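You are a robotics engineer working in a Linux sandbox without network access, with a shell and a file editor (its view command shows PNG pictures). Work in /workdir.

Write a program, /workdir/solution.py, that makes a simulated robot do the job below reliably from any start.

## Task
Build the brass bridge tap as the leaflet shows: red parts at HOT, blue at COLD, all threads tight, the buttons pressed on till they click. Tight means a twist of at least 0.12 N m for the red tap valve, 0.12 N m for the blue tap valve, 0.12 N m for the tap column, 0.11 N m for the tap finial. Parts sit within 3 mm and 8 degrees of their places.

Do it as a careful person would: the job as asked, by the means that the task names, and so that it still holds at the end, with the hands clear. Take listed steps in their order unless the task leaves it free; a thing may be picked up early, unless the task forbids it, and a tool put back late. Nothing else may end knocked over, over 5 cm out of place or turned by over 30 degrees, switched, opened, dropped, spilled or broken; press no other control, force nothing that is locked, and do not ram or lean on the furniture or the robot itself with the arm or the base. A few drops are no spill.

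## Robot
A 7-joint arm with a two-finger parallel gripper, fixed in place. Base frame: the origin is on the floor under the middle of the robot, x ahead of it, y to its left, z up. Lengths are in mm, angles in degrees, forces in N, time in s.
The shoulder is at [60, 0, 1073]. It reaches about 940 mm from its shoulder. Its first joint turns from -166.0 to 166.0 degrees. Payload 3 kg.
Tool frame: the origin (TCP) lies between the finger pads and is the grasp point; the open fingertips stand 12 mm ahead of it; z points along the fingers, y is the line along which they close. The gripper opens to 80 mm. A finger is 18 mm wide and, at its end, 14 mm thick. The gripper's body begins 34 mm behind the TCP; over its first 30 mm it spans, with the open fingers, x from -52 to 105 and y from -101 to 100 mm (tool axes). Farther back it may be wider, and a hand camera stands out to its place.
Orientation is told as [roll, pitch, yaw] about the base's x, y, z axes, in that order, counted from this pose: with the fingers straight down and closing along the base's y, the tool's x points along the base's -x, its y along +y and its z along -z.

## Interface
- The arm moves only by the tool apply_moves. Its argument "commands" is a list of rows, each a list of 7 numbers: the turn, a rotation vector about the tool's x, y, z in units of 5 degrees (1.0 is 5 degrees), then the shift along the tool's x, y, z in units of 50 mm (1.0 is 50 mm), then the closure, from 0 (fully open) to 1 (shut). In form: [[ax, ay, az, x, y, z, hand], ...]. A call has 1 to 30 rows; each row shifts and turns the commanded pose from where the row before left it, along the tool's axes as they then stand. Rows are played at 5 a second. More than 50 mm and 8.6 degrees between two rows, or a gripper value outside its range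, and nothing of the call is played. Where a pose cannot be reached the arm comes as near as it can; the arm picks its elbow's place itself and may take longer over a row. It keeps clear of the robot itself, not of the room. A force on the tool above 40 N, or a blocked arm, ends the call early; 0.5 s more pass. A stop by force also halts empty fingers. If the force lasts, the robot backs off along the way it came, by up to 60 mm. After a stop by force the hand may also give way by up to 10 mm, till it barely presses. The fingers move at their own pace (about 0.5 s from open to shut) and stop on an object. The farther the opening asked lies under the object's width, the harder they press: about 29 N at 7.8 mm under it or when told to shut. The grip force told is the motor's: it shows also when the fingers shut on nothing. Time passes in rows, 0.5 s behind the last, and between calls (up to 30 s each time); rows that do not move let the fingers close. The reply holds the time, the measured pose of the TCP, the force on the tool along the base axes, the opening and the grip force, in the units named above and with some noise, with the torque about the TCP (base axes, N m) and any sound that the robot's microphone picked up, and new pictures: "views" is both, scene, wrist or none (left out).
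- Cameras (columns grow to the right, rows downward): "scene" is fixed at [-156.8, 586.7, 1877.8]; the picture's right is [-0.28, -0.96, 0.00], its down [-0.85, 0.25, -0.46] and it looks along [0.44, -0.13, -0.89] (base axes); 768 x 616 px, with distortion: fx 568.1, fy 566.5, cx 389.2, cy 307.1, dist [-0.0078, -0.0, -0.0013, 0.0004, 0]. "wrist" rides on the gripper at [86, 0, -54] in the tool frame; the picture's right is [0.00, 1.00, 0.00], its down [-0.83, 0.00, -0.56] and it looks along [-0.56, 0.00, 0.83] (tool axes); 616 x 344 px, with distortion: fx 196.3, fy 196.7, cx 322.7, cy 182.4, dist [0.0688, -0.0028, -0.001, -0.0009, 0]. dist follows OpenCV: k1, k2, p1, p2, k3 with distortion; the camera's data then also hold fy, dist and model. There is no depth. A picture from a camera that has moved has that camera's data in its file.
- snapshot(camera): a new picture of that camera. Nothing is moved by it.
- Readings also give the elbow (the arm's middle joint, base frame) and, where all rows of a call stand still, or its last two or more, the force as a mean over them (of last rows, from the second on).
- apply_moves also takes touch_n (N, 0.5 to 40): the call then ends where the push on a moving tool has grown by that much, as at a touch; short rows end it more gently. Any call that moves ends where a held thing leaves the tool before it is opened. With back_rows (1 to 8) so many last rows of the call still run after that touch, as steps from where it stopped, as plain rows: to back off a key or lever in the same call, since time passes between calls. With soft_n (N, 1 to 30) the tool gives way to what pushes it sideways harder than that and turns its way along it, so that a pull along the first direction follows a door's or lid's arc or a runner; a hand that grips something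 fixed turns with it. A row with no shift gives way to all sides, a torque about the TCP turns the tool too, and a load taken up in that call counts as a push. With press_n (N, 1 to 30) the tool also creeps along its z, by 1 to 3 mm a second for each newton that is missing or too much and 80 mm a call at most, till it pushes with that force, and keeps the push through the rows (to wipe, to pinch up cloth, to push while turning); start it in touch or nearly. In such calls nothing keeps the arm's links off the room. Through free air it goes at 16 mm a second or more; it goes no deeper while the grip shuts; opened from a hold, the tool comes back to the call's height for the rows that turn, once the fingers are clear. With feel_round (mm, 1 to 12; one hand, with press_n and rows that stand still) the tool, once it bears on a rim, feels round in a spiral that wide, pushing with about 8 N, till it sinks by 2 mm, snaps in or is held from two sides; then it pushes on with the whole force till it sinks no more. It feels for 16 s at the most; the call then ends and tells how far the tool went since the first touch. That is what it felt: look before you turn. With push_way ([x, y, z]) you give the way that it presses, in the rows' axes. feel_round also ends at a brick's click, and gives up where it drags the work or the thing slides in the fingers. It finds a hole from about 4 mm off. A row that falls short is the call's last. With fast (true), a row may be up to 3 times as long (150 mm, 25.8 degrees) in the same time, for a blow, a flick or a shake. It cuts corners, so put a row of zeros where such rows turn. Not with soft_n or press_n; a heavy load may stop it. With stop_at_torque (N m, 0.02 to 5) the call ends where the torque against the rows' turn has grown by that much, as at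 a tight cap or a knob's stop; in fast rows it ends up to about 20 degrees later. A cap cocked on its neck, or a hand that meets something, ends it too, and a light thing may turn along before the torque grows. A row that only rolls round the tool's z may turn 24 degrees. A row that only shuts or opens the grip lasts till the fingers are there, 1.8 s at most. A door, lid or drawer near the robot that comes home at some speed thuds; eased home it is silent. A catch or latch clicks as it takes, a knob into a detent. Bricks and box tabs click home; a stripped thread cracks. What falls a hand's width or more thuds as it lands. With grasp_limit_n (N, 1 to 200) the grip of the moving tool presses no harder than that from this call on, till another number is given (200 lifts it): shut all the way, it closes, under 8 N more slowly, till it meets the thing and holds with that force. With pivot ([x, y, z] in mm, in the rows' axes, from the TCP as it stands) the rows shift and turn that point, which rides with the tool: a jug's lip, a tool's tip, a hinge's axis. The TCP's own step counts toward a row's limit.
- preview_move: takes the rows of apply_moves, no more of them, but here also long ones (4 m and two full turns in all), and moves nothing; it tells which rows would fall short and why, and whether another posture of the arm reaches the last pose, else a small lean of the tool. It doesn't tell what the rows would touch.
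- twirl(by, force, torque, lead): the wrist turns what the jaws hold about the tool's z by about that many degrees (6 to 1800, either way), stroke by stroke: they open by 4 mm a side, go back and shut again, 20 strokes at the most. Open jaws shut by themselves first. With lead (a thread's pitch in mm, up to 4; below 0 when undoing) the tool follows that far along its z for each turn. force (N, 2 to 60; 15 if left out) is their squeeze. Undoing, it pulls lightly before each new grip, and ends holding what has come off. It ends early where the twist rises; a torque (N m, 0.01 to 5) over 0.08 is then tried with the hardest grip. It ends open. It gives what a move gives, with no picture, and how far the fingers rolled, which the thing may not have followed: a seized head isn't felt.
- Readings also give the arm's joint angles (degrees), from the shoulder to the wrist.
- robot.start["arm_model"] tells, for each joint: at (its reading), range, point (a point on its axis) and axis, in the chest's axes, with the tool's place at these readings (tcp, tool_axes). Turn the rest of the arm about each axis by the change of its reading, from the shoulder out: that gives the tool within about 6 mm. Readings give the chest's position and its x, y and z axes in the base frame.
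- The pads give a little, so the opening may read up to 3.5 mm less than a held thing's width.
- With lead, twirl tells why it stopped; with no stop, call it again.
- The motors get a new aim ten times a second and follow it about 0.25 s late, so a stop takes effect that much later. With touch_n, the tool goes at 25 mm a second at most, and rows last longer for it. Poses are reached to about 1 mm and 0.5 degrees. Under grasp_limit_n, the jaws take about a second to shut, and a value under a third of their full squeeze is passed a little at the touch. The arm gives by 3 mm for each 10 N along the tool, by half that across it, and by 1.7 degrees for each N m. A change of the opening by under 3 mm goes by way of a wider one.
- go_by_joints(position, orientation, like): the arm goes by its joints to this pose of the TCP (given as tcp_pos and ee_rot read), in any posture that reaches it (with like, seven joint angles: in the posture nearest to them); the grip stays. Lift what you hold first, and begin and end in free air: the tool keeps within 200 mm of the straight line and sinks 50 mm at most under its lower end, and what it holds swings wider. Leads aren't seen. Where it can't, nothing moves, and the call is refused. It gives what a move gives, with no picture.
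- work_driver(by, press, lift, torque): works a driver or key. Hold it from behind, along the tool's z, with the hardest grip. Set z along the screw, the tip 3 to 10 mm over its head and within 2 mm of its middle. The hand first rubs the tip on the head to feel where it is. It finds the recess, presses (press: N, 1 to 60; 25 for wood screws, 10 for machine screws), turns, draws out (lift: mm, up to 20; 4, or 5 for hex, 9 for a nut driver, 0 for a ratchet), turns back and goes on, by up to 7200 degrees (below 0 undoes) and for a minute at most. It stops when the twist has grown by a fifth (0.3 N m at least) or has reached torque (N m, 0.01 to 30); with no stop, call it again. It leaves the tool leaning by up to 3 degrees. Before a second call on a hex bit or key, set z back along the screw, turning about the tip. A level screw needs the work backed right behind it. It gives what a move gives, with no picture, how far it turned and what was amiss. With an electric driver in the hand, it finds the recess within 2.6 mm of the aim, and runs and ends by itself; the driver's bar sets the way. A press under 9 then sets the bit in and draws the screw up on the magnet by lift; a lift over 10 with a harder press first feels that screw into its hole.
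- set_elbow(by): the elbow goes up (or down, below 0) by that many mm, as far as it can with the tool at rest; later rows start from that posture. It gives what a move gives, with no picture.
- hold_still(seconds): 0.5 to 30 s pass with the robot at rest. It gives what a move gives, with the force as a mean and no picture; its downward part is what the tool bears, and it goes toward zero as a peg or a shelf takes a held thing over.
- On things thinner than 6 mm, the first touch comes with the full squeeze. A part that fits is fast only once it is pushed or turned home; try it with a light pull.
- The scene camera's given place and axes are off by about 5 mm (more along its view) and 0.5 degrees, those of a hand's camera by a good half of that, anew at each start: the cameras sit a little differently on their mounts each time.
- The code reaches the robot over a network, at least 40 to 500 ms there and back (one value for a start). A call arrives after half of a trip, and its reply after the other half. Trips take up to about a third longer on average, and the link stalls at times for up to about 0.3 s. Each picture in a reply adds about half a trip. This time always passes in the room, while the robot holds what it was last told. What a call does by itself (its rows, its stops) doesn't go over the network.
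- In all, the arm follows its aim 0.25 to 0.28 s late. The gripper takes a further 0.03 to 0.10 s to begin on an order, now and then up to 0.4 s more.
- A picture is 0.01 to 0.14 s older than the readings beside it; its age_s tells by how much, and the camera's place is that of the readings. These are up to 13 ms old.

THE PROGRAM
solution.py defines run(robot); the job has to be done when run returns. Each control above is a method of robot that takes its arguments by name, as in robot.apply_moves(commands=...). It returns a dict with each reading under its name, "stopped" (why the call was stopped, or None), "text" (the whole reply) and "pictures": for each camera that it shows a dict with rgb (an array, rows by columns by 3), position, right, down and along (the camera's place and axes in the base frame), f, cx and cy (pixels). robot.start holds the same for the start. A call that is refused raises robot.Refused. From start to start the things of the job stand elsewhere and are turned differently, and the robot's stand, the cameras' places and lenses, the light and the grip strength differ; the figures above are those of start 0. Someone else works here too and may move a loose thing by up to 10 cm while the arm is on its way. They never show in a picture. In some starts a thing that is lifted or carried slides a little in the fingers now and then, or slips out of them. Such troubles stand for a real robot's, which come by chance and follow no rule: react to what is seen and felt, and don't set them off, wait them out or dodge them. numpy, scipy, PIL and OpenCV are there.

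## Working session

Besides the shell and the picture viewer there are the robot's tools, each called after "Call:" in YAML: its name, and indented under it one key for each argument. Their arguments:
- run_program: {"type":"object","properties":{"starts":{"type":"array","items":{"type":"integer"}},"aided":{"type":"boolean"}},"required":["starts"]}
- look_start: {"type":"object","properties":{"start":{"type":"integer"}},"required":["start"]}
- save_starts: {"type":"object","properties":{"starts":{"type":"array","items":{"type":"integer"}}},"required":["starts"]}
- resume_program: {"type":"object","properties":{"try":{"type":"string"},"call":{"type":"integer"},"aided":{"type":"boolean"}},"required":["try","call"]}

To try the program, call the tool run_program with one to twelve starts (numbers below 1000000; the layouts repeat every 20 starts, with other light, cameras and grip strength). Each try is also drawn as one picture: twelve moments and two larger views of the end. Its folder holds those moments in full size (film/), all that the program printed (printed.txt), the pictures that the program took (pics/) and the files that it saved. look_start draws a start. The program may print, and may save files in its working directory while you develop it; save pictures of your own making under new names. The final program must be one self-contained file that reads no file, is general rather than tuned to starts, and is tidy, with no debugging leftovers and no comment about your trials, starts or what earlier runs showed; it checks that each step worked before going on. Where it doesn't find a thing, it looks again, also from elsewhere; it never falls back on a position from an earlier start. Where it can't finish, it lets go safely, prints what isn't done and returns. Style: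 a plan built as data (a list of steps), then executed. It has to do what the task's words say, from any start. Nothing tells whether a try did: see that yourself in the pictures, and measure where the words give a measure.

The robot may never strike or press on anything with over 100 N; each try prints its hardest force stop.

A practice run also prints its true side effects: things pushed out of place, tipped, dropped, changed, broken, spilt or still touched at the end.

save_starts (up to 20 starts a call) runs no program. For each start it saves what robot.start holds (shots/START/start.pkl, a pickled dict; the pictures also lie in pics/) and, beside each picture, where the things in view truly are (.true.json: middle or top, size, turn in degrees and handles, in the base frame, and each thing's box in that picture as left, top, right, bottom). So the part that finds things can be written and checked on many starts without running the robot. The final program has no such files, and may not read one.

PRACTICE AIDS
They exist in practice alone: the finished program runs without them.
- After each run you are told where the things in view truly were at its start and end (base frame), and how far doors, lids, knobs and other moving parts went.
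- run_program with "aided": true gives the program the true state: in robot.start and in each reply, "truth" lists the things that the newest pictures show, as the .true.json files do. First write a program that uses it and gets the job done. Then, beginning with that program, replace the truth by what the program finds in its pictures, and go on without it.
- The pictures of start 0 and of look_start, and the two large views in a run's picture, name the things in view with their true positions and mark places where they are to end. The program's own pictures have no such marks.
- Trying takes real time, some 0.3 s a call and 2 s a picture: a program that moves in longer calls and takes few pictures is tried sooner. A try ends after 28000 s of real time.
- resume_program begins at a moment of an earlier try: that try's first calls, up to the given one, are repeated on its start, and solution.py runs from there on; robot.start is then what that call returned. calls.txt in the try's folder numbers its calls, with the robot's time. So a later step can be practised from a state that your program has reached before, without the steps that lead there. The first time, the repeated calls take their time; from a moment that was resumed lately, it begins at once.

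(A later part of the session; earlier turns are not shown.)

```bash
cd /workdir; cat src/f_world.py src/g_arm.py
```

```text
# ---------------------------------------------------------------- what is on the table

class World:
    """The tap as far as it is built, the scenery round it, and the parts that lie loose."""

    def __init__(self, body):
        self.body = body
        self.tap = [body]
        self.scenery = []
        self.loose = []
        self.bare_spots = np.empty((0, 3))
        self.usual_match = 0.0

    @property
    def floor(self):
        return self.body.pose.p[2]

    @property
    def things(self):
        return self.tap + self.scenery + self.loose

    def one(self, kind):
        return next(thing for thing in self.things if thing.kind is kind)

    def move_tap(self, pose):
        motion = pose @ self.body.pose.inverse()
        for thing in self.tap:
            thing.pose = motion @ thing.pose

    def support(self, point):
        """Height of the level surface under a point."""
        sizes = {BODY: BASE_SIZE, BOARD: BOARD_SIZE, BLOCK: BLOCK_SIZE}
        return self.floor + max([0] + [
            sizes[thing.kind][2] for thing in [self.body, *self.scenery]
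            if thing.kind in sizes and outside(*thing.pose.to_local(point)[:2], *sizes[thing.kind][:2]) < 0])

    def missing(self):
        """The kinds of which some part is neither fitted nor known to lie somewhere."""
        return [kind for kind in PARTS if sum(thing.kind is kind for thing in self.things) < kind.count]

    def explain(self, views, things):
        for view in views:
            view.forget()
            for thing in things:
                view.explain(thing, 7 if thing.kind is LEAFLET else 2.5)

    def find_scenery(self, views, robot_place):
        self.explain(views, self.tap)
        pose = spot_leaflet(views, Grid(self.body.pose.p, 520, 4.0), self.floor, robot_place)[1]
        self.scenery = [Thing(LEAFLET, pose)]
        fit_edges(self.scenery, views, SLIDE_AND_SPIN, (6, 4, 3, 2), self.tap)
        self.explain(views, self.tap + self.scenery)
        for kind, size in ((BOARD, BOARD_SIZE), (BLOCK, BLOCK_SIZE)):
            board = Thing(kind, spot_board(views, Grid(self.body.pose.p, 650, 3.0), self.floor, size)[1])
            fit_edges([board], views, SLIDE_AND_SPIN, (4, 3, 2), self.things)
            self.scenery.append(board)

    def find_peg(self, views):
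        """The peg is at one of two corners of its board: under the spout, or else where it shows."""
        pegs = [Thing(PEG, self.one(BOARD).pose @ Pose(PEG_PLACE * (side, side, 1))) for side in (-1, 1)]

        def likelihood(peg):
            covered = any(part.kind is SPOUT and np.linalg.norm(part.pose.p - peg.pose.p) < 15 for part in self.loose)
            return 1.0 if covered else fit_edges([peg], Witnesses(views, peg.centre).views, SLIDE, (2, 1.5, 1.5))
        self.scenery.append(max(pegs, key=likelihood))

    def find_bare_spots(self, views):
        """Places that show plain wood, well within the spread of the things and off the block's holes."""
        grid = Grid(self.body.pose.p, 650, 5.0)
        layers, _ = grid.mosaic(views, self.floor, lambda view: view.evidence[[WOOD]] / 100)
        rows, columns = np.nonzero(ndimage.minimum_filter(layers[0], 3)[::3, ::3] > 0.2)
        spots = np.insert(grid.place(3 * rows, 3 * columns), 2, self.floor, axis=1)
        certain = [thing for thing in self.things if thing.kind.colour not in (WHITE, BLACK)]
        sides = ConvexHull(np.vstack([thing.pose.to_world(thing.shape.hull)[:, :2] for thing in certain])).equations
        x, y, _ = self.one(BLOCK).pose.to_local(spots).T
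        off_holes = (np.abs(x) < 12) | (outside(x, y, *BLOCK_SIZE[:2]) > 0)
        spots = spots[off_holes & ((spots[:, :2] @ sides[:, :2].T + sides[:, 2]).max(1) < -30)]
        self.bare_spots = np.array([vec(*spot[:2], self.support(spot)) for spot in spots])

    def find_parts(self, views, place, reach):
        """Replaces what is believed of the loose parts round a place by what the views show."""
        def in_review(point):
            return np.linalg.norm((point - place)[:2]) < reach and sum(view.shows(point) for view in views) > 1
        doubted = [thing for thing in self.loose if in_review(thing.centre)]
        self.loose = [thing for thing in self.loose if thing not in doubted]
        self.explain(views, self.things)
        candidates = [(thing, Witnesses(views, thing.centre)) for thing in doubted]
        wanted = [kind for kind in PARTS if sum(thing.kind is kind for thing in self.tap) < kind.count]
        for colour, seed in spot_colours(views, Grid(place, reach + 90, 3.0), self.floor):
            witnesses = Witnesses(views, seed)
            if np.linalg.norm((seed - place)[:2]) < reach + 80 and witnesses.on_wood() > 0.5:
                candidates += [(Thing(kind, witnesses.climb(kind.shape, pose, self.floor)[1]), witnesses)
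                               for kind in wanted if kind.colour == colour
                               for score, pose in guesses(kind, witnesses, self.floor, 2) if score > 0]
        found = []
        while candidates:
            scores = [witnesses.area(thing) for thing, witnesses in candidates]
            if max(scores) < 40:
                break
            thing, witnesses = candidates.pop(int(np.argmax(scores)))
            rivals = [other for other in self.loose if other.kind is thing.kind and other not in found]
            surplus = thing.kind not in self.missing()
            if witnesses.agreement(thing) < (0.7 if surplus else 0.2) or surplus and not rivals:
                continue
            if surplus:
                self.loose.remove(min(rivals, key=lambda other: np.linalg.norm(other.centre - thing.centre)))
            self.settle(thing, views)
            found.append(thing)
            self.loose.append(thing)
            for view in views:
                view.explain(thing, 2.5)

    def settle(self, thing, views):
        """Chooses among the ways in which a part may stand or lie there, and fits it closely."""
        kind, floor = thing.kind, self.floor
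        witnesses = Witnesses(views, thing.pose.at(kind.anchor))
        options = [(witnesses.climb(kind.shape, pose, floor, spread=0.8)[1], FREE)
                   for pose in [thing.pose] + [pose for _, pose in guesses(kind, witnesses, floor, 3)]]
        if kind is not SPOUT:
            freedoms = SLIDE_AND_SPIN if kind.period else SLIDE
            support = self.support(thing.centre)
            for flip in (0,) if kind.flips or kind.steady < 20 else (0, 180):
                R = rot_z(thing.pose.yaw) @ turn(vec(1, 0, 0), flip)
                standing = Pose((*thing.centre[:2], support + kind.shape.high[2] * (flip > 0)), R)
                options.append((witnesses.climb(kind.shape, standing, floor, freedoms=freedoms)[1], freedoms))
        near = [other for other in self.things if other.near(thing.centre, 150)]
        choices, merits = witnesses.rate(kind, options, near)
        for i, (choice, (_, freedoms)) in enumerate(zip(choices, options)):
            if kind.flips and choice.pose.tilt > 90:
                choice.pose = choice.pose.turned(turn(choice.pose.R[:, 0], 180), choice.centre)
            if freedoms is not FREE:
                merits[i] += 0.1
            elif choice.pose.tilt < 65 and kind is not SPOUT and not choice.leans_on(near):
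                merits[i] -= 0.4
        thing.pose = choices[merits.argmax()].pose

    def track_tap(self, views):
        """Fits the tap anew from where it was believed to be; tells whether it is there."""
        before = self.body.pose
        witnesses = Witnesses(views, self.body.centre, spread=80)
        for climb in (False, True):
            if climb:
                self.move_tap(witnesses.climb(BODY.shape, before, -np.inf, 1.5, 9, SLIDE_AND_SPIN)[1])
            start = self.body.pose
            match = fit_edges([self.body], views, SLIDE_AND_SPIN, (4, 3, 3, 2, 2, 1.5, 1.5), self.tap)
            self.body.pose, fitted = start, self.body.pose
            self.move_tap(fitted)
            if match > 0.6 * self.usual_match and witnesses.agreement(self.body) > 0.3:
                return True
        self.move_tap(before)
        return False
# ---------------------------------------------------------------- the arm

DOWNWARD = np.diag([-1.0, 1.0, -1.0])
OPEN_WIDE = 80.0
STRETCHED_ELBOW = 28.0
CAMERA_PLACE = vec(86, 0, -54)


def tool_axes(yaw, lean=0.0):
    """Fingers down, turned by yaw; a positive lean swings them away from the camera's side."""
    return rot_z(yaw) @ turn(vec(0, 1, 0), -lean) @ DOWNWARD


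class Kinematics:
    """The arm's joints as robot.start describes them, for judging poses before going there."""

    def __init__(self, start):
        model = start["arm_model"]
        chest = Pose(start["chest position"], np.array(start["chest axes"]).T)
        self.rest = np.array(model["at"], float)
        self.limits = np.array(model["range"], float)
        self.points = chest.to_world(model["point"])
        self.axes = unit(np.array(model["axis"]) @ chest.R.T)
        self.tool = chest @ Pose(model["tcp"], np.array(model["tool_axes"]).T)
        self.shoulder = self.points[0]

    def bearing(self, point):
        return heading(point - self.shoulder)

    def distance(self, point):
        return np.linalg.norm((point - self.shoulder)[..., :2], axis=-1)

    def facing(self, point, twist, outward=0.0, lean=0.0):
        """Tool axes over a point: twisted from the outward direction, and tipped to point outward."""
        bearing = self.bearing(point)
        return turn(np.cross(level(bearing), UP), outward) @ tool_axes(bearing + twist, lean)

    def leans_and_twists(self, poses):
        """Splits tool poses into leans (rotation vectors) and the wrist's twists from outward."""
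        axes = np.array([pose.R for pose in poses])
        leans = unit(np.cross(-UP, axes[:, :, 2])) * np.radians(angle_between(axes[:, :, 2], -UP))[:, None]
        yaws = heading(-Rotation.from_rotvec(-leans).apply(axes[:, :, 0]))
        return leans, wrap(yaws - self.bearing(np.array([pose.p for pose in poses])) - 45) + 45

    def between(self, a, b, shares):
        """Poses on the straight way from a to b, with the wrist kept off its end stop."""
        (lean_a, lean_b), (twist_a, twist_b) = self.leans_and_twists([a, b])
        shares = np.asarray(shares, float)[:, None]
        yaws = self.bearing(a.p) + twist_a + shares * (wrap(self.bearing(b.p) - self.bearing(a.p)) + twist_b - twist_a)
        axes = Rotation.from_rotvec(lean_a + (lean_b - lean_a) * shares).as_matrix() @ turns(yaws * UP) @ DOWNWARD
        return [Pose(p, R) for p, R in zip(a.p + (b.p - a.p) * shares, axes)]

    def span(self, a, b):
        """Length in mm and turn in degrees of the way from a to b."""
        poses = self.between(a, b, np.linspace(0, 1, 5))
        return np.linalg.norm(b.p - a.p), sum(p.angle_to(q) for p, q in zip(poses[:-1], poses[1:]))

    def forward(self, joints):
        R = np.tile(np.eye(3), (len(joints), 1, 1))
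        shift = np.zeros((len(joints), 3))
        points, axes = [], []
        for point, axis, angles in zip(self.points, self.axes, (joints - self.rest).T):
            points.append(R @ point + shift)
            axes.append(R @ axis)
            R = R @ Rotation.from_rotvec(angles[:, None] * axis, degrees=True).as_matrix()
            shift = points[-1] - R @ point
        return R @ self.tool.p + shift, R @ self.tool.R, np.stack(points, 1), np.stack(axes, 1)

    def solve(self, poses):
        """Spare travel in degrees of the tightest joint (elbow up), and the joints' places."""
        want_p, want_R = np.array([p.p for p in poses]), np.array([p.R for p in poses])
        joints = np.tile(vec(0, 15, 0, 95, 0, 70, 0), (len(poses), 1))
        joints[:, 0], joints[:, 6] = self.bearing(want_p), -self.leans_and_twists(poses)[1]
        moving = [0, 1, 3, 4, 5, 6]
        for _ in range(22):
            p, R, points, axes = self.forward(joints)
            twist = Rotation.from_matrix(want_R @ R.transpose(0, 2, 1)).as_rotvec()
            error = np.hstack([want_p - p, twist * 300])
            jacobian = np.dstack([np.cross(axes, p[:, None] - points), axes * 300])[:, moving]
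            normal = jacobian @ jacobian.transpose(0, 2, 1) + 100 * np.eye(6)
            step = np.degrees(np.linalg.solve(normal, jacobian @ error[..., None]))[..., 0]
            joints[:, moving] += step / np.maximum(np.abs(step).max(1, keepdims=True) / 20, 1)
            joints[:, 3] = np.maximum(joints[:, 3], STRETCHED_ELBOW)
        spare = np.minimum(joints - self.limits[:, 0], self.limits[:, 1] - joints)
        spare[:, 3] = np.minimum(spare[:, 3], joints[:, 3] - STRETCHED_ELBOW)
        spare[:, 5] = np.minimum(spare[:, 5], joints[:, 5])
        return np.where(np.linalg.norm(error, axis=1) < 2, spare.min(1), -1.0), points


class Arm:
    """Moves the tool along poses and keeps the newest readings."""

    def __init__(self, robot):
        self.robot = robot
        self.kinematics = Kinematics(robot.start)
        self.camera = Camera()
        self._take(robot.start)
        self.width = OPEN_WIDE

    def _take(self, reply):
        self.reply = reply
        turned = Rotation.from_euler("xyz", reply["ee_rot"], degrees=True).as_matrix()
        self.pose = Pose(reply["tcp_pos"], turned @ DOWNWARD)
        self.opening = reply["gripper_width"]
        self.stopped = reply["stopped"] or ""

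    def call(self, name, **arguments):
        self._take(getattr(self.robot, name)(**arguments))

    def play(self, poses, rest=0, **options):
        """Sends one row a pose and then resting rows; tells whether all of them were played."""
        closure = float(np.clip(1 - self.width / OPEN_WIDE, 0, 1))
        rows = []
        for before, after in zip([self.pose, *poses], poses):
            step = before.inverse() @ after
            spin = Rotation.from_matrix(step.R).as_rotvec(degrees=True)
            rows.append(np.round([*spin / 5, *step.p / 50, closure], 6).tolist())
        rows += [[0.0] * 6 + [closure]] * rest
        for first in range(0, len(rows), 30):
            self.call("apply_moves", commands=rows[first:first + 30], **options)
            if self.stopped or "out of reach" in self.reply["text"]:
                return False
        return True

    def go(self, *waypoints, pace=42.0, rest=0, **options):
        """Goes through the waypoints at pace mm a row at most, easing out of and into rest."""
        path = [self.pose, *waypoints]
        legs = [self.kinematics.span(a, b) for a, b in zip(path[:-1], path[1:])]
        marks = np.cumsum([0] + [max(length / pace, angle / 7.0, 1e-6) for length, angle in legs])
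        eased = marks[-1] > 1.5
        strides = np.ones(int(np.ceil(marks[-1] + eased)))
        strides[[0, -1]] = 0.5
        stations = np.interp(np.cumsum(strides) / strides.sum() * marks[-1], marks, np.arange(len(path)))
        legs = np.minimum(stations.astype(int), len(waypoints) - 1)
        poses = [self.kinematics.between(path[leg], path[leg + 1], [station - leg])[0]
                 for leg, station in zip(legs, stations)]
        return self.play(poses, rest, **options)

    def settle(self, goal, within=0.4, tries=3):
        """Corrects what the joints' friction has left of a move."""
        for _ in range(tries):
            if np.linalg.norm((goal.p - self.pose.p) * (1, 1, 0.4)) < within and self.pose.angle_to(goal) < 0.5:
                return
            self.go(goal, pace=5, rest=1)

    def grip(self, width, **options):
        self.width = width
        self.play([], rest=2, **options)

    def look(self):
        return View(self.robot.snapshot(camera="wrist")["pictures"]["wrist"], self.camera, self.pose, self.opening)

    def overview(self):
        return View(self.robot.snapshot(camera="scene")["pictures"]["scene"], Camera())
```

```bash
cd /workdir; cat src/h_plan.py src/i_job.py
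```

```text
# ---------------------------------------------------------------- keeping clear

FINGERTIP = 12.3


def box_points(xs, ys, zs, spacing):
    """Points on the faces of a box that is given by its range along each axis."""
    ticks = [np.linspace(low, high, int(np.ceil((high - low) / spacing)) + 1) for low, high in (xs, ys, zs)]
    points = np.array(list(itertools.product(*ticks)))
    return points[np.any((points == points.min(0)) | (points == points.max(0)), axis=1)]


def finger_points(inner, outer):
    """The room that the fingers take while their gap changes between two widths."""
    points = box_points((0, 4), (0, 6), (0, 8), 1) * (4.75, 1 / 6, -5.8) + (-9.5, 0, FINGERTIP)
    thickness = np.clip(10 - 0.55 * points[:, 2], 14.5, 28)
    points[:, 1] = inner / 2 + points[:, 1] * ((outer - inner) / 2 + thickness)
    return np.vstack([points, points * (1, -1, 1)])


HAND_POINTS = np.vstack([box_points((-31, 31), (-101, 101), (-108, -34), 13),
                         box_points((-53, -31), (-26, 26), (-104, -42), 13),
                         box_points((31, 70), (-18, 18), (-110, -72), 13),
                         box_points((70, 105), (-18, 18), (-95, -48), 13),
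                         box_points((-50, 50), (-50, 50), (-240, -108), 25)])
HAND_REACH = 108.0


class Relief:
    """The heights of things as seen from above, each widened by a margin on demand."""

    def __init__(self, things, floor, middle):
        self.grid = Grid(middle, 720, 1.5)
        self.heights = np.full((self.grid.count, self.grid.count), floor, np.float32)
        for thing in things:
            points = thing.surface.astype(np.float32)
            np.maximum.at(self.heights, self.grid.index(points), points[:, 2])
        self.widened = {}

    def widen(self, margin):
        if margin not in self.widened:
            size = 2 * round(margin / self.grid.cell) + 1
            brush = cv2.getStructuringElement(cv2.MORPH_ELLIPSE if 3 < size < 20 else cv2.MORPH_RECT, (size, size))
            self.widened[margin] = cv2.dilate(self.heights, brush)
        return self.widened[margin]

    def under(self, points, margin):
        return self.widen(margin)[self.grid.index(points)]

    def room(self, points, height=None):
        """Level distances from points to the nearest thing over a height, or else to any step."""
        closed = self.widen(3)
        plain = self.widen(4.5) - closed < 2 if height is None else closed <= height
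        distances = cv2.distanceTransform(plain.astype(np.uint8), cv2.DIST_L2, 5)
        return distances[self.grid.index(points)] * self.grid.cell + 3

    def clearance(self, poses, points, margin):
        """For each pose, the least height over the relief of some points that ride with it."""
        points = points.astype(np.float32)
        gaps = [np.zeros(0)]
        for first in range(0, len(poses), 200):
            batch = poses[first:first + 200]
            placed = (points @ np.array([pose.R.T for pose in batch], np.float32)
                      + np.array([pose.p for pose in batch], np.float32)[:, None])
            gaps.append((placed[..., 2] - self.under(placed, margin)).min(1))
        return np.concatenate(gaps)


# ---------------------------------------------------------------- planning

@dataclass
class Grasp:
    """The tool's pose in a part's frame, the width held, and the opening to come down with."""
    tool: Pose
    width: float
    opening: float
    cost: float = 0.0


def cheapest_first(options, costs):
    return [options[i] for i in np.argsort(costs, kind="stable")]


def grip_axes(grip, pitches):
    """Tool axes in the part's frame for closing on a grip; at pitch 0 they point down its axis."""
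    frame = swing(UP, grip.end - grip.start)
    leaning = [tool_axes(-90, pitch) for pitch in pitches]
    return [spun @ R for spun in (frame @ rot_z(angle) for angle in grip.flats or range(0, 360, 15)) for R in leaning]


def fits_in_hand(points, width):
    """Whether a part, given in the tool's frame, stays off the palm and lets the pads close."""
    x, y, z = points.T
    on_palm = (z < -31.5) & (x > -56) & (x < 34) | (z < -45)
    in_the_way = (np.abs(x) < 8) & (z < FINGERTIP) & (np.abs(y) > width / 2 + 2)
    return not (on_palm | in_the_way).any()


def righting(kind, held, width):
    """How best to set down a part that has this pose in the tool's frame.

    Gives a cost, the tool's direction that then points down, and the TCP's height over the table.
    """
    top = held.R @ kind.rest[2]
    if kind.flips and top[2] > 0:
        top = -top
    angles = np.radians(np.arange(-80, 81, 4))
    downs = np.vstack([-top, np.stack([np.sin(angles), 0 * angles, np.cos(angles)], axis=1)])
    corners = vec((31, 101, -34), (-53, 26, -42), (105, 18, -48), (-31, 101, -34), (-50, 50, -108))
    tips = vec((9.5, width / 2 + 21, FINGERTIP), (-9.5, width / 2 + 21, FINGERTIP))
    sideways = np.column_stack([downs[:, 0], np.abs(downs[:, 1]), downs[:, 2]])
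    hand = np.maximum((sideways @ corners.T).max(1) + 6, (sideways @ tips.T).max(1) + 1.5)
    part = (downs @ held.to_world(kind.shape.hull).T).max(1)
    drop, tilt = np.maximum(hand - part, 0), angle_between(-downs, top)
    costs = (np.where(tilt < kind.steady, 12 * (tilt / kind.steady) ** 2, 30 + tilt / 3)
             + np.where(drop < kind.steady / 6, 1.5 * drop, 500) + (angle_between(downs, UP) / 35) ** 2)
    best = costs.argmin()
    return costs[best], downs[best], max(hand[best], part[best])


class Planner:
    """Finds tool poses that the arm can reach and that keep it clear of what is on the table."""

    def __init__(self, kinematics, world):
        self.kinematics, self.world = kinematics, world

    def relief(self, without=(), extra=()):
        things = [thing for thing in self.world.things if thing not in without] + list(extra)
        return Relief(things, self.world.floor, self.world.body.pose.p)

    def reachable(self, poses, relief):
        """Which poses the arm reaches with travel to spare and its forearm over the relief."""
        spare, joints = self.kinematics.solve(poses)
        forearm = np.linspace(joints[:, 3], joints[:, 5], 7, axis=1)
        return (spare > 5) & ((forearm[..., 2] - relief.under(forearm, 50)).min(1) > 70)

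    def first_reachable(self, options, poses_of, relief):
        """The first of some options all of whose poses are reachable, or None."""
        for first in range(0, len(options), 40):
            batch = options[first:first + 40]
            fine = self.reachable([pose for option in batch for pose in poses_of(option)], relief)
            fine = fine.reshape(len(batch), -1).all(1)
            if fine.any():
                return batch[fine.argmax()]
        return None

    def efforts(self, start, goals):
        """About how many seconds it takes to get from a pose to each of some others."""
        leans, twists = self.kinematics.leans_and_twists([start, *goals])
        angles = np.hypot(twists - twists[0], np.degrees(np.linalg.norm(leans - leans[0], axis=1)))
        return np.maximum(angles[1:] / 35, [np.linalg.norm(goal.p - start.p) / 200 for goal in goals])

    def route(self, start, goal, opening, held=None):
        """Poses from straight over the start to straight over the goal that pass above everything."""
        length, angle = self.kinematics.span(start, goal)
        rows = max(length / 42, angle / 7)
        shares = np.linspace(0, 1, int(3 * rows) + 2)
        poses = self.kinematics.between(start, goal, shares)
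        for pose in poses[1:-1]:
            pose.p += level(self.kinematics.bearing(pose.p)) * max(0, 310 - self.kinematics.distance(pose.p))
        points = np.vstack([HAND_POINTS, finger_points(opening, opening)] + ([held.surface[::7]] if held else []))
        lift = np.maximum(16 - self.relief().clearance(poses, points, 13), 0)
        apart = np.maximum(np.abs(shares[:, None] - shares) * rows - 0.6, 0)
        lift = np.maximum((lift - 35 * apart).max(1), 0)
        return [pose.moved(height * UP) for pose, height in zip(poses, lift)]

    def vantage(self, place, distance, near, unlike=()):
        """A handy pose from which the hand camera sees a place, and from another side than before."""
        relief = self.relief()
        axes = [near.R] + [self.kinematics.facing(place, twist, outward)
                           for twist in range(-90, 200, 30) for outward in (0, 20, 40)]
        rays = unit(vec((-0.45, 0, 1), (-0.45, 0.55, 1), (-0.45, -0.55, 1), (-0.1, 0, 1), (-0.8, 0, 1)))
        poses, costs = [], []
        for R, ray, stretch in itertools.product(axes, rays, (1, 1.3, 1.7)):
            sight = R @ ray
            if sight[2] < -0.6:
                line = place - sight * np.arange(35, stretch * distance, 8)[:, None]
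                hidden = np.any(line[:, 2] < relief.under(line, 7))
                alike = sum(max(0, 42 - angle_between(sight, place - pose.to_world(CAMERA_PLACE))) for pose in unlike)
                poses.append(Pose(place - sight * stretch * distance - R @ CAMERA_PLACE, R))
                costs.append(8 * hidden + alike / 4 + 12 * (stretch - 1))
        poses = cheapest_first(poses, costs + self.efforts(near, poses))
        points = np.vstack([HAND_POINTS, finger_points(OPEN_WIDE, OPEN_WIDE)])
        poses = list(itertools.compress(poses, relief.clearance(poses, points, 13) > 18))
        return self.first_reachable(poses, lambda pose: [pose], relief)

    def clear_grasps(self, thing, grip, tools, relief, most_lift):
        """Grasps from tool poses in a part's frame, each raised till it touches nothing else."""
        up = thing.pose.R[2]
        tools = [tool for tool in tools if up @ tool.axis < -0.35 and abs(up @ tool.R[:, 1]) < 0.6]
        poses = [thing.pose @ tool for tool in tools]
        palm = relief.clearance(poses, HAND_POINTS, 7) - 4
        grasps = []
        for play, margin, cost in ((14, 4.5, 0), (9, 3, 3), (5, 1.5, 10)):
            opening = max(grip.width, grip.clear_width) + play
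            fingers = relief.clearance(poses, finger_points(grip.width + 2 * margin, opening), margin) - 1.5
            lifts = np.maximum(-np.minimum(palm, fingers), 0)
            for i in np.flatnonzero(lifts < most_lift):
                tool = tools[i].moved(lifts[i] * up)
                covered = grip.covered(tool)
                if covered > 3 and fits_in_hand(tool.to_local(thing.shape.points[::5]), grip.width):
                    grasps.append(Grasp(tool, grip.width, opening, cost + 1.5 * max(8 - covered, 0)))
        return grasps

    def best_grasp(self, thing, grasps, near, relief):
        def poses(grasp):
            return [thing.pose @ grasp.tool, (thing.pose @ grasp.tool).moved(50 * UP)]
        efforts = self.efforts(near, [thing.pose @ grasp.tool for grasp in grasps])
        return self.first_reachable(cheapest_first(grasps, efforts + [grasp.cost for grasp in grasps]), poses, relief)

    def fitting_grasp(self, thing, near, relief, places=()):
        """A grasp by which a part can be fitted; places are poses that it must then be able to take."""
        kind, grip = thing.kind, thing.kind.grips[0]
        axes = [tool_axes(0), tool_axes(180)] if kind is SPOUT else grip_axes(grip, [0])
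        grasps = self.clear_grasps(thing, grip, [Pose(kind.held_at, R) for R in axes], relief, 2.0)
        for grasp in grasps:
            camera_faces_away = np.linalg.norm(grasp.tool.to_world(CAMERA_PLACE)[:2]) > 100
            grasp.cost += 12 * camera_faces_away
        if places:
            grasps = [grasp for grasp in grasps if self.reachable([place @ grasp.tool for place in places], relief).all()]
        return self.best_grasp(thing, grasps, near, relief)

    def shifting_grasp(self, thing, near, relief):
        """A grasp by which a part can be set down elsewhere, as nearly upright as may be."""
        best = None
        for aside in (0, 3.5, 7):
            grasps = [best] if best else []
            for rank, grip in enumerate(thing.kind.grips):
                tools = [Pose(grip.middle - R @ vec(x, 0, depth), R)
                         for R in grip_axes(grip, range(-180, 180, 8)) for x in {-aside, aside} for depth in (1, 6)]
                for grasp in self.clear_grasps(thing, grip, tools, relief, 16):
                    pose = thing.pose @ grasp.tool
                    grasp.cost += (righting(thing.kind, grasp.tool.inverse(), grip.width)[0] + rank + aside / 3
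                                   + (angle_between(pose.axis, -UP) / 35) ** 2 + 25 * pose.R[2, 1] ** 2)
                    grasps += [grasp] * int(grasp.cost < 400)
            best = self.best_grasp(thing, grasps, near, relief)
            if best and best.cost < 10:
                break
        return best

    def free_spots(self, kind, near, relief):
        """Bare places on the table within easy reach, the handiest first, with a cost for each."""
        spots, floor = self.world.bare_spots, self.world.floor
        distances = self.kinematics.distance(spots)
        room = relief.room(spots) * (np.abs(relief.under(spots, 3) - spots[:, 2]) < 1.5)
        costs = (np.linalg.norm(spots - near.p, axis=1) / 100 + np.maximum(np.abs(distances - 550) - 110, 0) / 8
                 + np.maximum(kind.shape.radius + 35 - room, 0) / 3
                 + np.maximum(HAND_REACH + 25 - relief.room(spots, floor + 50), 0) / 8)
        if kind.shape.high[2] > 50:
            for other in self.world.loose:
                costs += np.maximum(HAND_REACH + 25 - np.linalg.norm(spots - other.centre, axis=1), 0) / 15
        order = [i for i in np.argsort(costs) if room[i] > min(kind.shape.radius, 30) + 12][:40]
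        return spots[order], costs[order]

    def putting_pose(self, held, width, near):
        """Where the tool sets the held part down on a free spot."""
        relief = self.relief()
        _, down, height = righting(held.kind, held.pose, width)
        tipped = swing(DOWNWARD @ down, -UP) @ DOWNWARD
        poses, costs = [], []
        for spot, cost in zip(*self.free_spots(held.kind, near, relief)):
            for R in turns(np.outer(range(0, 360, 20), UP)) @ tipped:
                poses.append(Pose(spot - (R @ held.centre) * (1, 1, 0) + height * UP, R))
                costs.append(cost)
        poses = cheapest_first(poses, costs + self.efforts(near, poses))
        fine = ((relief.clearance(poses, HAND_POINTS, 7) > 4)
                & (relief.clearance(poses, finger_points(width, width + 12), 4.5) > 1))
        poses = [pose for pose in itertools.compress(poses, fine)
                 if np.abs(relief.under(pose.to_world(held.surface[::9]), 7) - pose.p[2] + height).max() < 1.5]
        return self.first_reachable(poses, lambda pose: [pose, pose.moved(50 * UP)], relief)
# ---------------------------------------------------------------- the job

USUAL_TABLE_HEIGHT = 900.0
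TWIST = 0.2
HOT, MIDDLE, COLD = -POST_SPACING, 0.0, POST_SPACING


@dataclass
class Step:
    """A part and its post, with the heights of its foot over the table.

    The part first meets the tap at entry, is carried down to release, and ends at home.
    It is screwed in if it has a thread's lead, and has a yaw if that matters.
    """
    kind: Kind
    post: float
    entry: float
    release: float
    home: float
    lead: float = 0.0
    yaw: float = None
    clicks: bool = False

    def __str__(self):
        place = {HOT: "HOT", MIDDLE: "the middle post", COLD: "COLD"}[self.post]
        return f"{self.kind.name} at {place}"

    def pose(self, body, height, spin=0.0):
        return body.pose @ Pose((self.post, 0, height), rot_z((self.yaw or 0) + spin))


PLAN = [
    Step(SEAT, HOT, 90, 86, 68),
    Step(SEAT, COLD, 90, 86, 68),
    Step(RED_VALVE, HOT, 90, 88, 82.3, lead=2.0),
    Step(BLUE_VALVE, COLD, 90, 88, 82.3, lead=2.0),
    Step(COVER, HOT, 140, 90, 90),
    Step(COVER, COLD, 140, 90, 90),
    Step(HANDLE, HOT, 140, 117, 117, yaw=0),
    Step(HANDLE, COLD, 140, 117, 117, yaw=0),
    Step(RED_BUTTON, HOT, 140, 133, 133, clicks=True),
    Step(BLUE_BUTTON, COLD, 140, 133, 133, clicks=True),
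    Step(COLUMN, MIDDLE, 90, 88, 82.3, lead=2.0),
    Step(SEAL, MIDDLE, 210, 168, 145.3),
    Step(SPOUT, MIDDLE, 210, 154, 154, yaw=-90),
    Step(SEAL, MIDDLE, 210, 190.4, 190.4),
    Step(FINIAL, MIDDLE, 210, 208, 200, lead=1.0),
]


class Setback(Exception):
    """Something did not work out, and is worth another try."""


class Hand:
    """Looks, picks up and puts down, keeping the world up to date as it does."""

    def __init__(self, arm, world):
        self.arm, self.world = arm, world
        self.planner = Planner(arm.kinematics, world)
        self.held = None
        self.held_width = 0.0

    def travel(self, goal, rest=0):
        """Goes to a pose over everything in the way, and feels its way down to it."""
        arm = self.arm
        route = self.planner.route(arm.pose, goal, max(arm.opening, arm.width), self.held)
        if route[0].p[2] > arm.pose.p[2] + 10:
            self.check(arm.go(route[0], pace=25))
        sinks = route[-1].p[2] > goal.p[2] + 12
        self.check(arm.go(*route[1:-1], route[-1] if sinks else goal, rest=0 if sinks else rest))
        if sinks:
            self.check(arm.go(goal, pace=10, rest=rest, touch_n=6))

    def check(self, arrived):
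        if self.held and ("left the tool" in self.arm.stopped or self.arm.opening < self.held_width - 6):
            name, self.held = self.held.kind.name, None
            raise Setback(f"the {name} slipped out of the fingers")
        if not arrived:
            raise Setback(f"a move ended early: {self.arm.stopped or 'out of reach'}")

    def look_from(self, pose):
        if pose is None:
            raise Setback("there is no pose to look from")
        if not self.held:
            self.arm.width = OPEN_WIDE
        self.travel(pose, rest=1)
        return self.arm.look()

    def look_round(self, place, distance, near=None):
        """Two views of a place from different sides, the second one handy for a pose."""
        first = self.planner.vantage(place, distance, near or self.arm.pose)
        second = first and self.planner.vantage(place, distance, first, unlike=[first])
        if near and second:
            first, second = second, first
        return [self.look_from(first), self.look_from(second)]

    def find_tap(self):
        """Finds the tap again after it has been moved."""
        world = self.world
        for distance in (260, 340):
            views = self.look_round(world.body.pose.at(60), distance)
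            if world.track_tap(views):
                return views
            before = world.body.pose
            world.move_tap(face_labels(spot_body(views, Grid(before.p, 280, 4.0), world.floor)[1], views))
            if world.track_tap(views):
                return views
            world.move_tap(before)
        raise Setback("the tap body is not to be seen")

    def review(self, views, place, reach):
        """Brings the parts round a place up to date, after making sure of the tap."""
        body = self.world.body
        net, whole = Witnesses(views, body.centre, spread=80).areas(body.shape, [body.pose.p], [body.pose.R])
        if whole[0] > 9000 and net[0] < 0.3 * whole[0]:
            self.find_tap()
        self.world.find_parts(views, place, reach)

    def inspect(self, thing, near=None):
        """Takes a close look at a loose part; gives what is now known of it, or None if it is gone."""
        for _ in range(3):
            place = thing.centre
            distance = 135 + 1.3 * thing.shape.radius
            self.review(self.look_round(place, distance, near), place, 50 + thing.shape.radius)
            alike = [other for other in self.world.loose if other.kind is thing.kind and other.near(place, 130)]
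            if not alike:
                return None
            thing = min(alike, key=lambda other: np.linalg.norm(other.centre - place))
            if np.linalg.norm(thing.centre - place) < 30:
                break
        return thing

    def measure_held(self, view):
        """Corrects the held part's pose in the hand by a picture."""
        kind, pose = self.held.kind, view.tool @ self.held.pose
        x, y, z = view.tool.R.T
        sliding = np.column_stack([np.r_[x, 0, 0, 0], np.r_[z, 0, 0, 0]])
        rocking = np.column_stack([sliding, np.r_[0, 0, 0, y]])
        witnesses = Witnesses([view], pose.to_world(kind.shape.centre))
        options = [(pose, sliding), (pose, rocking)] + [
            (witnesses.climb(kind.shape, pose, -np.inf, freedoms=freedoms)[1], freedoms)
            for freedoms in (sliding, rocking)]
        things, merits = witnesses.rate(kind, options)
        self.held.pose = view.tool.inverse() @ things[np.argmax(merits + (0.12, 0.04, 0.06, 0))].pose

    def close_on(self, thing, grasp):
        """Comes down on a part and grips it; gives its pose in the hand."""
        arm, pose = self.arm, thing.pose @ grasp.tool
        way_in = unit(pose.axis - UP)
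        arm.width = grasp.opening
        self.travel(pose.moved(-way_in * 30))
        self.check(arm.go(pose.moved(-way_in * 8), pace=8, touch_n=4) and arm.go(pose, pace=4, touch_n=4))
        arm.settle(pose, within=0.8, tries=1)
        planned = grasp.tool.inverse()
        held = planned.moved(((arm.pose.inverse() @ thing.pose).p - planned.p) * (1, 0, 1))
        arm.grip(0)
        if not -4.5 < arm.opening - grasp.width < 3.5:
            found = arm.opening
            arm.grip(grasp.opening)
            raise Setback(f"the fingers closed to {found:.0f} mm on the {thing.kind.name}")
        return held

    def pick(self, thing, grasp):
        self.held = Thing(thing.kind, self.close_on(thing, grasp))
        self.held_width = self.arm.opening
        self.world.loose.remove(thing)
        self.check(self.arm.go(self.arm.pose.moved(45 * UP), pace=12))

    def let_go(self, play=11.0):
        """Opens the fingers and draws them off."""
        arm = self.arm
        self.held = None
        arm.grip(min(arm.opening + play, OPEN_WIDE))
        arm.go(arm.pose.moved(unit(UP - arm.pose.axis) * 28), pace=10)

    def put_down(self):
        """Sets the held part on a free spot, as nearly upright as it can be."""
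        arm = self.arm
        pose = self.planner.putting_pose(self.held, self.held_width, arm.pose)
        for _ in range(2):
            if pose is None:
                raise Setback(f"there is no free spot for the {self.held.kind.name}")
            self.travel(pose.moved(30 * UP), rest=1)
            self.measure_held(arm.look())
            pose = self.planner.putting_pose(self.held, self.held_width, arm.pose, arm.pose @ self.held.pose)
        arm.go(pose.moved(6 * UP), pace=8, touch_n=3)
        arm.go(pose.moved(-1.0 * UP), pace=2, touch_n=2.5)
        self.check(True)
        thing = Thing(self.held.kind, arm.pose @ self.held.pose)
        self.world.loose.append(thing)
        self.let_go()
        return thing
```

```bash
cd /workdir; cat dev/load.py dev/data.py dev/logrobot.py dev/show.py dev/tr.sh; cat solution.py | head -150; ls runs tmp
```

```text
import glob, pickle, json, time, sys
def _load(g, upto='z'):
    for f in sorted(glob.glob('/workdir/src/*.py')):
        if f.split('/')[-1][0] <= upto:
            exec(compile(open(f).read(), f, 'exec'), g)
_load(globals())
def things(i): return json.load(open(f'/workdir/shots/{i}/pics/000_scene.true.json'))['things']
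import sys; sys.path.insert(0,'/workdir/dev')
from load import *
from logrobot import read_pics
np.set_printoptions(suppress=True,linewidth=200)
NAMES={'bridge tap body':BODY,'valve seat':SEAT,'valve cover':COVER,'cross handle':HANDLE,'spout seal':SEAL,'swan spout':SPOUT,'red tap valve':RED_VALVE,'blue tap valve':BLUE_VALVE,
 'red tap button':RED_BUTTON,'blue tap button':BLUE_BUTTON,'tap column':COLUMN,'tap finial':FINIAL,'parts block':BLOCK,'parts board':BOARD,'leaflet':LEAFLET}
def tool_of(rd): return Pose(rd['tcp_pos'],Rotation.from_euler('xyz',rd['ee_rot'],degrees=True).as_matrix()@DOWNWARD)
def view_of(p,cam): return View(p['pictures']['wrist'],cam,tool_of(p['reading']),p['reading']['gripper_width'])
def survey_views(n,cam): return [view_of(p,cam) for p in read_pics(f'/workdir/runs/011_start{n}')[:13]]
def grid(ims,n):
    ims=list(ims); ims+=[np.zeros_like(ims[0])]*(-len(ims)%n)
    return np.vstack([np.hstack(ims[k:k+n]) for k in range(0,len(ims),n)])
def paint(view):
    col=np.array([(0,200,255),(255,255,255),(90,90,90),(0,0,255),(255,80,0),(120,0,120),(0,90,0)],'f4')
    return np.clip(np.tensordot(np.maximum(view.evidence,0)/100,col,(0,0)),0,255).astype('u1')
def outline(view,things,im=None,col=(0,255,0)):
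    im=view.rgb[:,:,::-1].copy() if im is None else im
    z=im.shape[1]/view.rgb.shape[1]
    for t in things:
        X=t.shape.contours(t.pose.to_local(view.eye),600)[0]
        for q in view.project(t.pose.to_world(X)):
            if abs(q).max()<2000: cv2.circle(im,tuple(((q+0.5)*z-0.5).round().astype(int)),0,col,-1)
    return im
def crop(view,things,centre,w=90,size=250,draw=True):
    d=unit(centre-view.eye); ex=unit(np.cross(d,UP+1e-3)); ey=np.cross(d,ex); D=np.linalg.norm(centre-view.eye)
    a,b=np.meshgrid(*[(np.arange(size)-size/2)*w/size]*2)
    im=cv2.remap(view.rgb,view.project(centre+a[...,None]*ex+b[...,None]*ey).astype('f4'),None,cv2.INTER_CUBIC)[:,:,::-1].copy()
    for t in things if draw else []:
        X=t.pose.to_world(t.shape.contours(t.pose.to_local(view.eye),500)[0])-view.eye
        for q in np.stack([X@ex,X@ey],1)/(X@d)[:,None]*D*size/w+size/2: cv2.circle(im,tuple(q.round().astype(int)),0,(0,255,0),-1)
    return im
import pickle, time, numpy as np
STD=('time','tcp_pos','ee_rot','force:','ft_torque','gripper_width','finger_force','joint angles','elbow','chest','joints allow','truth','stops so far')
class Logged:
    """Practice only: writes every call to trace.txt and keeps the pictures."""
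    def __init__(s,robot,keep=True):
        s.robot=robot; s.start=robot.start; s.Refused=robot.Refused; s.f=open('trace.txt','w',buffering=1); s.n=0; s.last=robot.start; s.truth={}
        s.pics=open('pics.pkl','wb') if keep else None; s.tag=''; s.t0=time.time(); s.seen=robot.start.get('truth')
    def say(s,*a): print('#',*a,file=s.f)
    def __getattr__(s,name):
        def call(**kw):
            r=getattr(s.robot,name)(**kw); s.n+=1
            if r.get('truth'): s.seen=r['truth']
            opts={k:(v if k!='commands' else len(v)) for k,v in kw.items()}
            if 'tcp_pos' in r:
                s.last=r; extra=[l for l in r['text'].split('\n') if not l.startswith(STD)]
                print(s.n,name[:6],*(f'{k[:5]}={v}' for k,v in opts.items()),f"t={r['time']} p={r['tcp_pos']} r={r['ee_rot']} F={r['force']} T={r['ft_torque']} w={r['gripper_width']} g={r['finger_force']}".replace(', ',','),*extra,file=s.f)
            else: print(s.n,name,opts,r['text'][:200] if name!='snapshot' else '',file=s.f)
            if s.pics and r.get('pictures'):
                pickle.dump(dict(n=s.n,tag=s.tag,pictures=r['pictures'],truth=r.get('truth'),reading={k:v for k,v in s.last.items() if k not in('pictures','truth')}),s.pics); s.pics.flush()
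            return r
        return call
def read_pics(path):
    out=[]
    with open(path+'/pics.pkl','rb') as f:
        while True:
            try: out.append(pickle.load(f))
            except EOFError: return out
def which(robot):
    for i in range(20):
        s=pickle.load(open(f'/workdir/shots/{i}/start.pkl','rb'))
        if np.linalg.norm(np.array(s['tcp_pos'])-robot.start['tcp_pos'])<3: return i
import sys; sys.path.insert(0,'/workdir/dev')
import cv2, numpy as np
from logrobot import read_pics
def grid(ims,n):
    ims=list(ims); ims+=[np.zeros_like(ims[0])]*(-len(ims)%n)
    return np.vstack([np.hstack(ims[k:k+n]) for k in range(0,len(ims),n)])
P=read_pics(sys.argv[1]); ns=[int(x) for x in sys.argv[2].split(',')] if sys.argv[2]!='all' else [p['n'] for p in P]
crop=[int(x) for x in sys.argv[3].split(',')] if len(sys.argv)>3 else [0,0,616,344]; z=float(sys.argv[4]) if len(sys.argv)>4 else 1
ims=[]
for p in P:
    if p['n'] in ns and 'wrist' in p['pictures']:
        im=p['pictures']['wrist']['rgb'][crop[1]:crop[3],crop[0]:crop[2],::-1]
        im=cv2.resize(im,None,fx=z,fy=z,interpolation=cv2.INTER_CUBIC); cv2.putText(im,f"{p['n']} {p['tag']}",(3,14),0,0.5,(0,255,255),1); ims.append(im)
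cv2.imwrite('/workdir/tmp/a.png',grid(ims,max(1,1500//ims[0].shape[1])))
#!/bin/bash
grep -E "^#|twirl|touch|stopped|heard|grasp|reach" $1/trace.txt | grep -v "settle [01]\.[0-9]*$" | sed 's/the force on the tool changed by as much as was asked.*got/TOUCH/; s/apply_ comma/n/' | cut -c1-${2:-280}
import sys; sys.path.insert(0,'/workdir/dev')
from mech import *
CAM=vec(86,0,-54)
def leaning(k,point,twist,out):
    b=k.bearing(point); return turn(np.cross(level(b),UP),out)@tool_axes(b+twist)
def hull_test(m):
    a=m.a; Z=915.7
    for lean,roll in [(0,0),(-20,0),(-35,0),(-50,0),(-62,0),(-75,0),(15,0),(25,0),(35,0),(50,0),(0,20),(0,35),(0,-20),(0,-35)]:
        yaw={-1:180,0:70,1:0}[int(np.sign(lean))]-20
        if roll<0: yaw=-110+5
        R=tool_axes(yaw,lean)@turn(vec(1,0,0),roll)
        if roll and (R[:,2]@level(-20))<0: R=tool_axes(yaw+180,lean)@turn(vec(1,0,0),roll)
        c=vec(-40,0,-34) if lean<0 else vec(100,0,-40) if lean>0 else vec(0,100*np.sign((R.T@-UP)[1]),-34)*(roll!=0)
        p=vec(490,-235,0)-(R@c)*(1,1,0)
        box=np.array(list(itertools.product((-52,105),(-101,101),(-34,-70)))+[(0,0,18)])
        p[2]=Z-(box@R.T)[:,2].min()+8
        a.closure=1.0
        a.go(Pose((*p[:2],1090),R)); ok=a.go(Pose(p,R),rest=2)
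        if ok: a.go(a.aim.moved((0,0,-60)),pace=3,touch_n=3)
        m.say('hull',lean,roll,ok,'down in tool',(a.pose.R.T@-UP).round(3),'height',round(a.pose.p[2]-Z,1),a.reply['stopped'])
        if lean in(-50,35): m.r.snapshot(camera='scene')
        a.aim=a.pose; a.go(Pose((*a.aim.p[:2],1090),a.aim.R))
def run(robot):
    lay=min(range(20),key=lambda i:min([np.linalg.norm(np.array(t['centre'])-things(i)[0]['centre']) for t in robot.start['truth'] if 'body' in t['name']]+[1e3]))
    m=M(robot,lay); a=m.a; k=m.k; m.say('layout',lay)
    pickle.dump(robot.start,open('start.pkl','wb'))
    B=vec(*m.th[0]['centre'][:2],994); b0=k.bearing(B); T=903.7
    def at(eye,R): return Pose(eye-R@CAM,R)
    if a.pose.p[2]<1170: a.go(Pose((*a.pose.p[:2],1170),a.pose.R))
    ring=lambda r,d:k.shoulder*(1,1,0)+level(b0+d)*r+UP*(T+345)
    for d in (-44,-22,0,22,44):
        e=ring(470,d); a.go(at(e,leaning(k,e,0,-18)),rest=2); m.look('near')
    for d in (36,12,-12,-36):
        e=ring(660,d); a.go(at(e,leaning(k,e,175,25)),rest=2); m.look('far')
    for twist in (170,90,0,-80):
        for out in (0,10,20,30):
            R=leaning(k,B,twist,out); g=at(B-R@unit(vec(-0.4,0,0.9))*195,R)
            if k.solve([g])[0][0]>6: break
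        a.go(g,rest=2); m.look('body')
    if lay==7: hull_test(m)
runs:
002_start0
003_start18
004_start12
004_start13
004_start15
004_start18
004_start5
004_start6
005_start18
006_start18
007_start18
008_start18
008_start38
009_start38
010_start38
011_start20
011_start21
011_start23
011_start24
011_start25
011_start26
011_start27
011_start28
011_start30
011_start31

tmp:
a.png
b.png
c1.py
c2.py
c3.py
c4.py
c5.py
c6.py
c7.py
cal.pkl
cal2.pkl
col.py
d1.py
d2.py
d3.py
d4.py
e1.py
f1.py
f2.py
f3.py
f4.py
f5.py
f6.py
f7.py
f8.py
f9.py
g1.py
g2.py
k.py
l20.png
l25.png
l30.png
m0.png
m1.png
mount18.pkl
o1
o2
pix.npy
sol_mid.py
spout18.pkl
state18.pkl
state38.pkl
world20.pkl
world21.pkl
world23.pkl
world24.pkl
world25.pkl
world26.pkl
world27.pkl
world28.pkl
world30.pkl
world31.pkl
```

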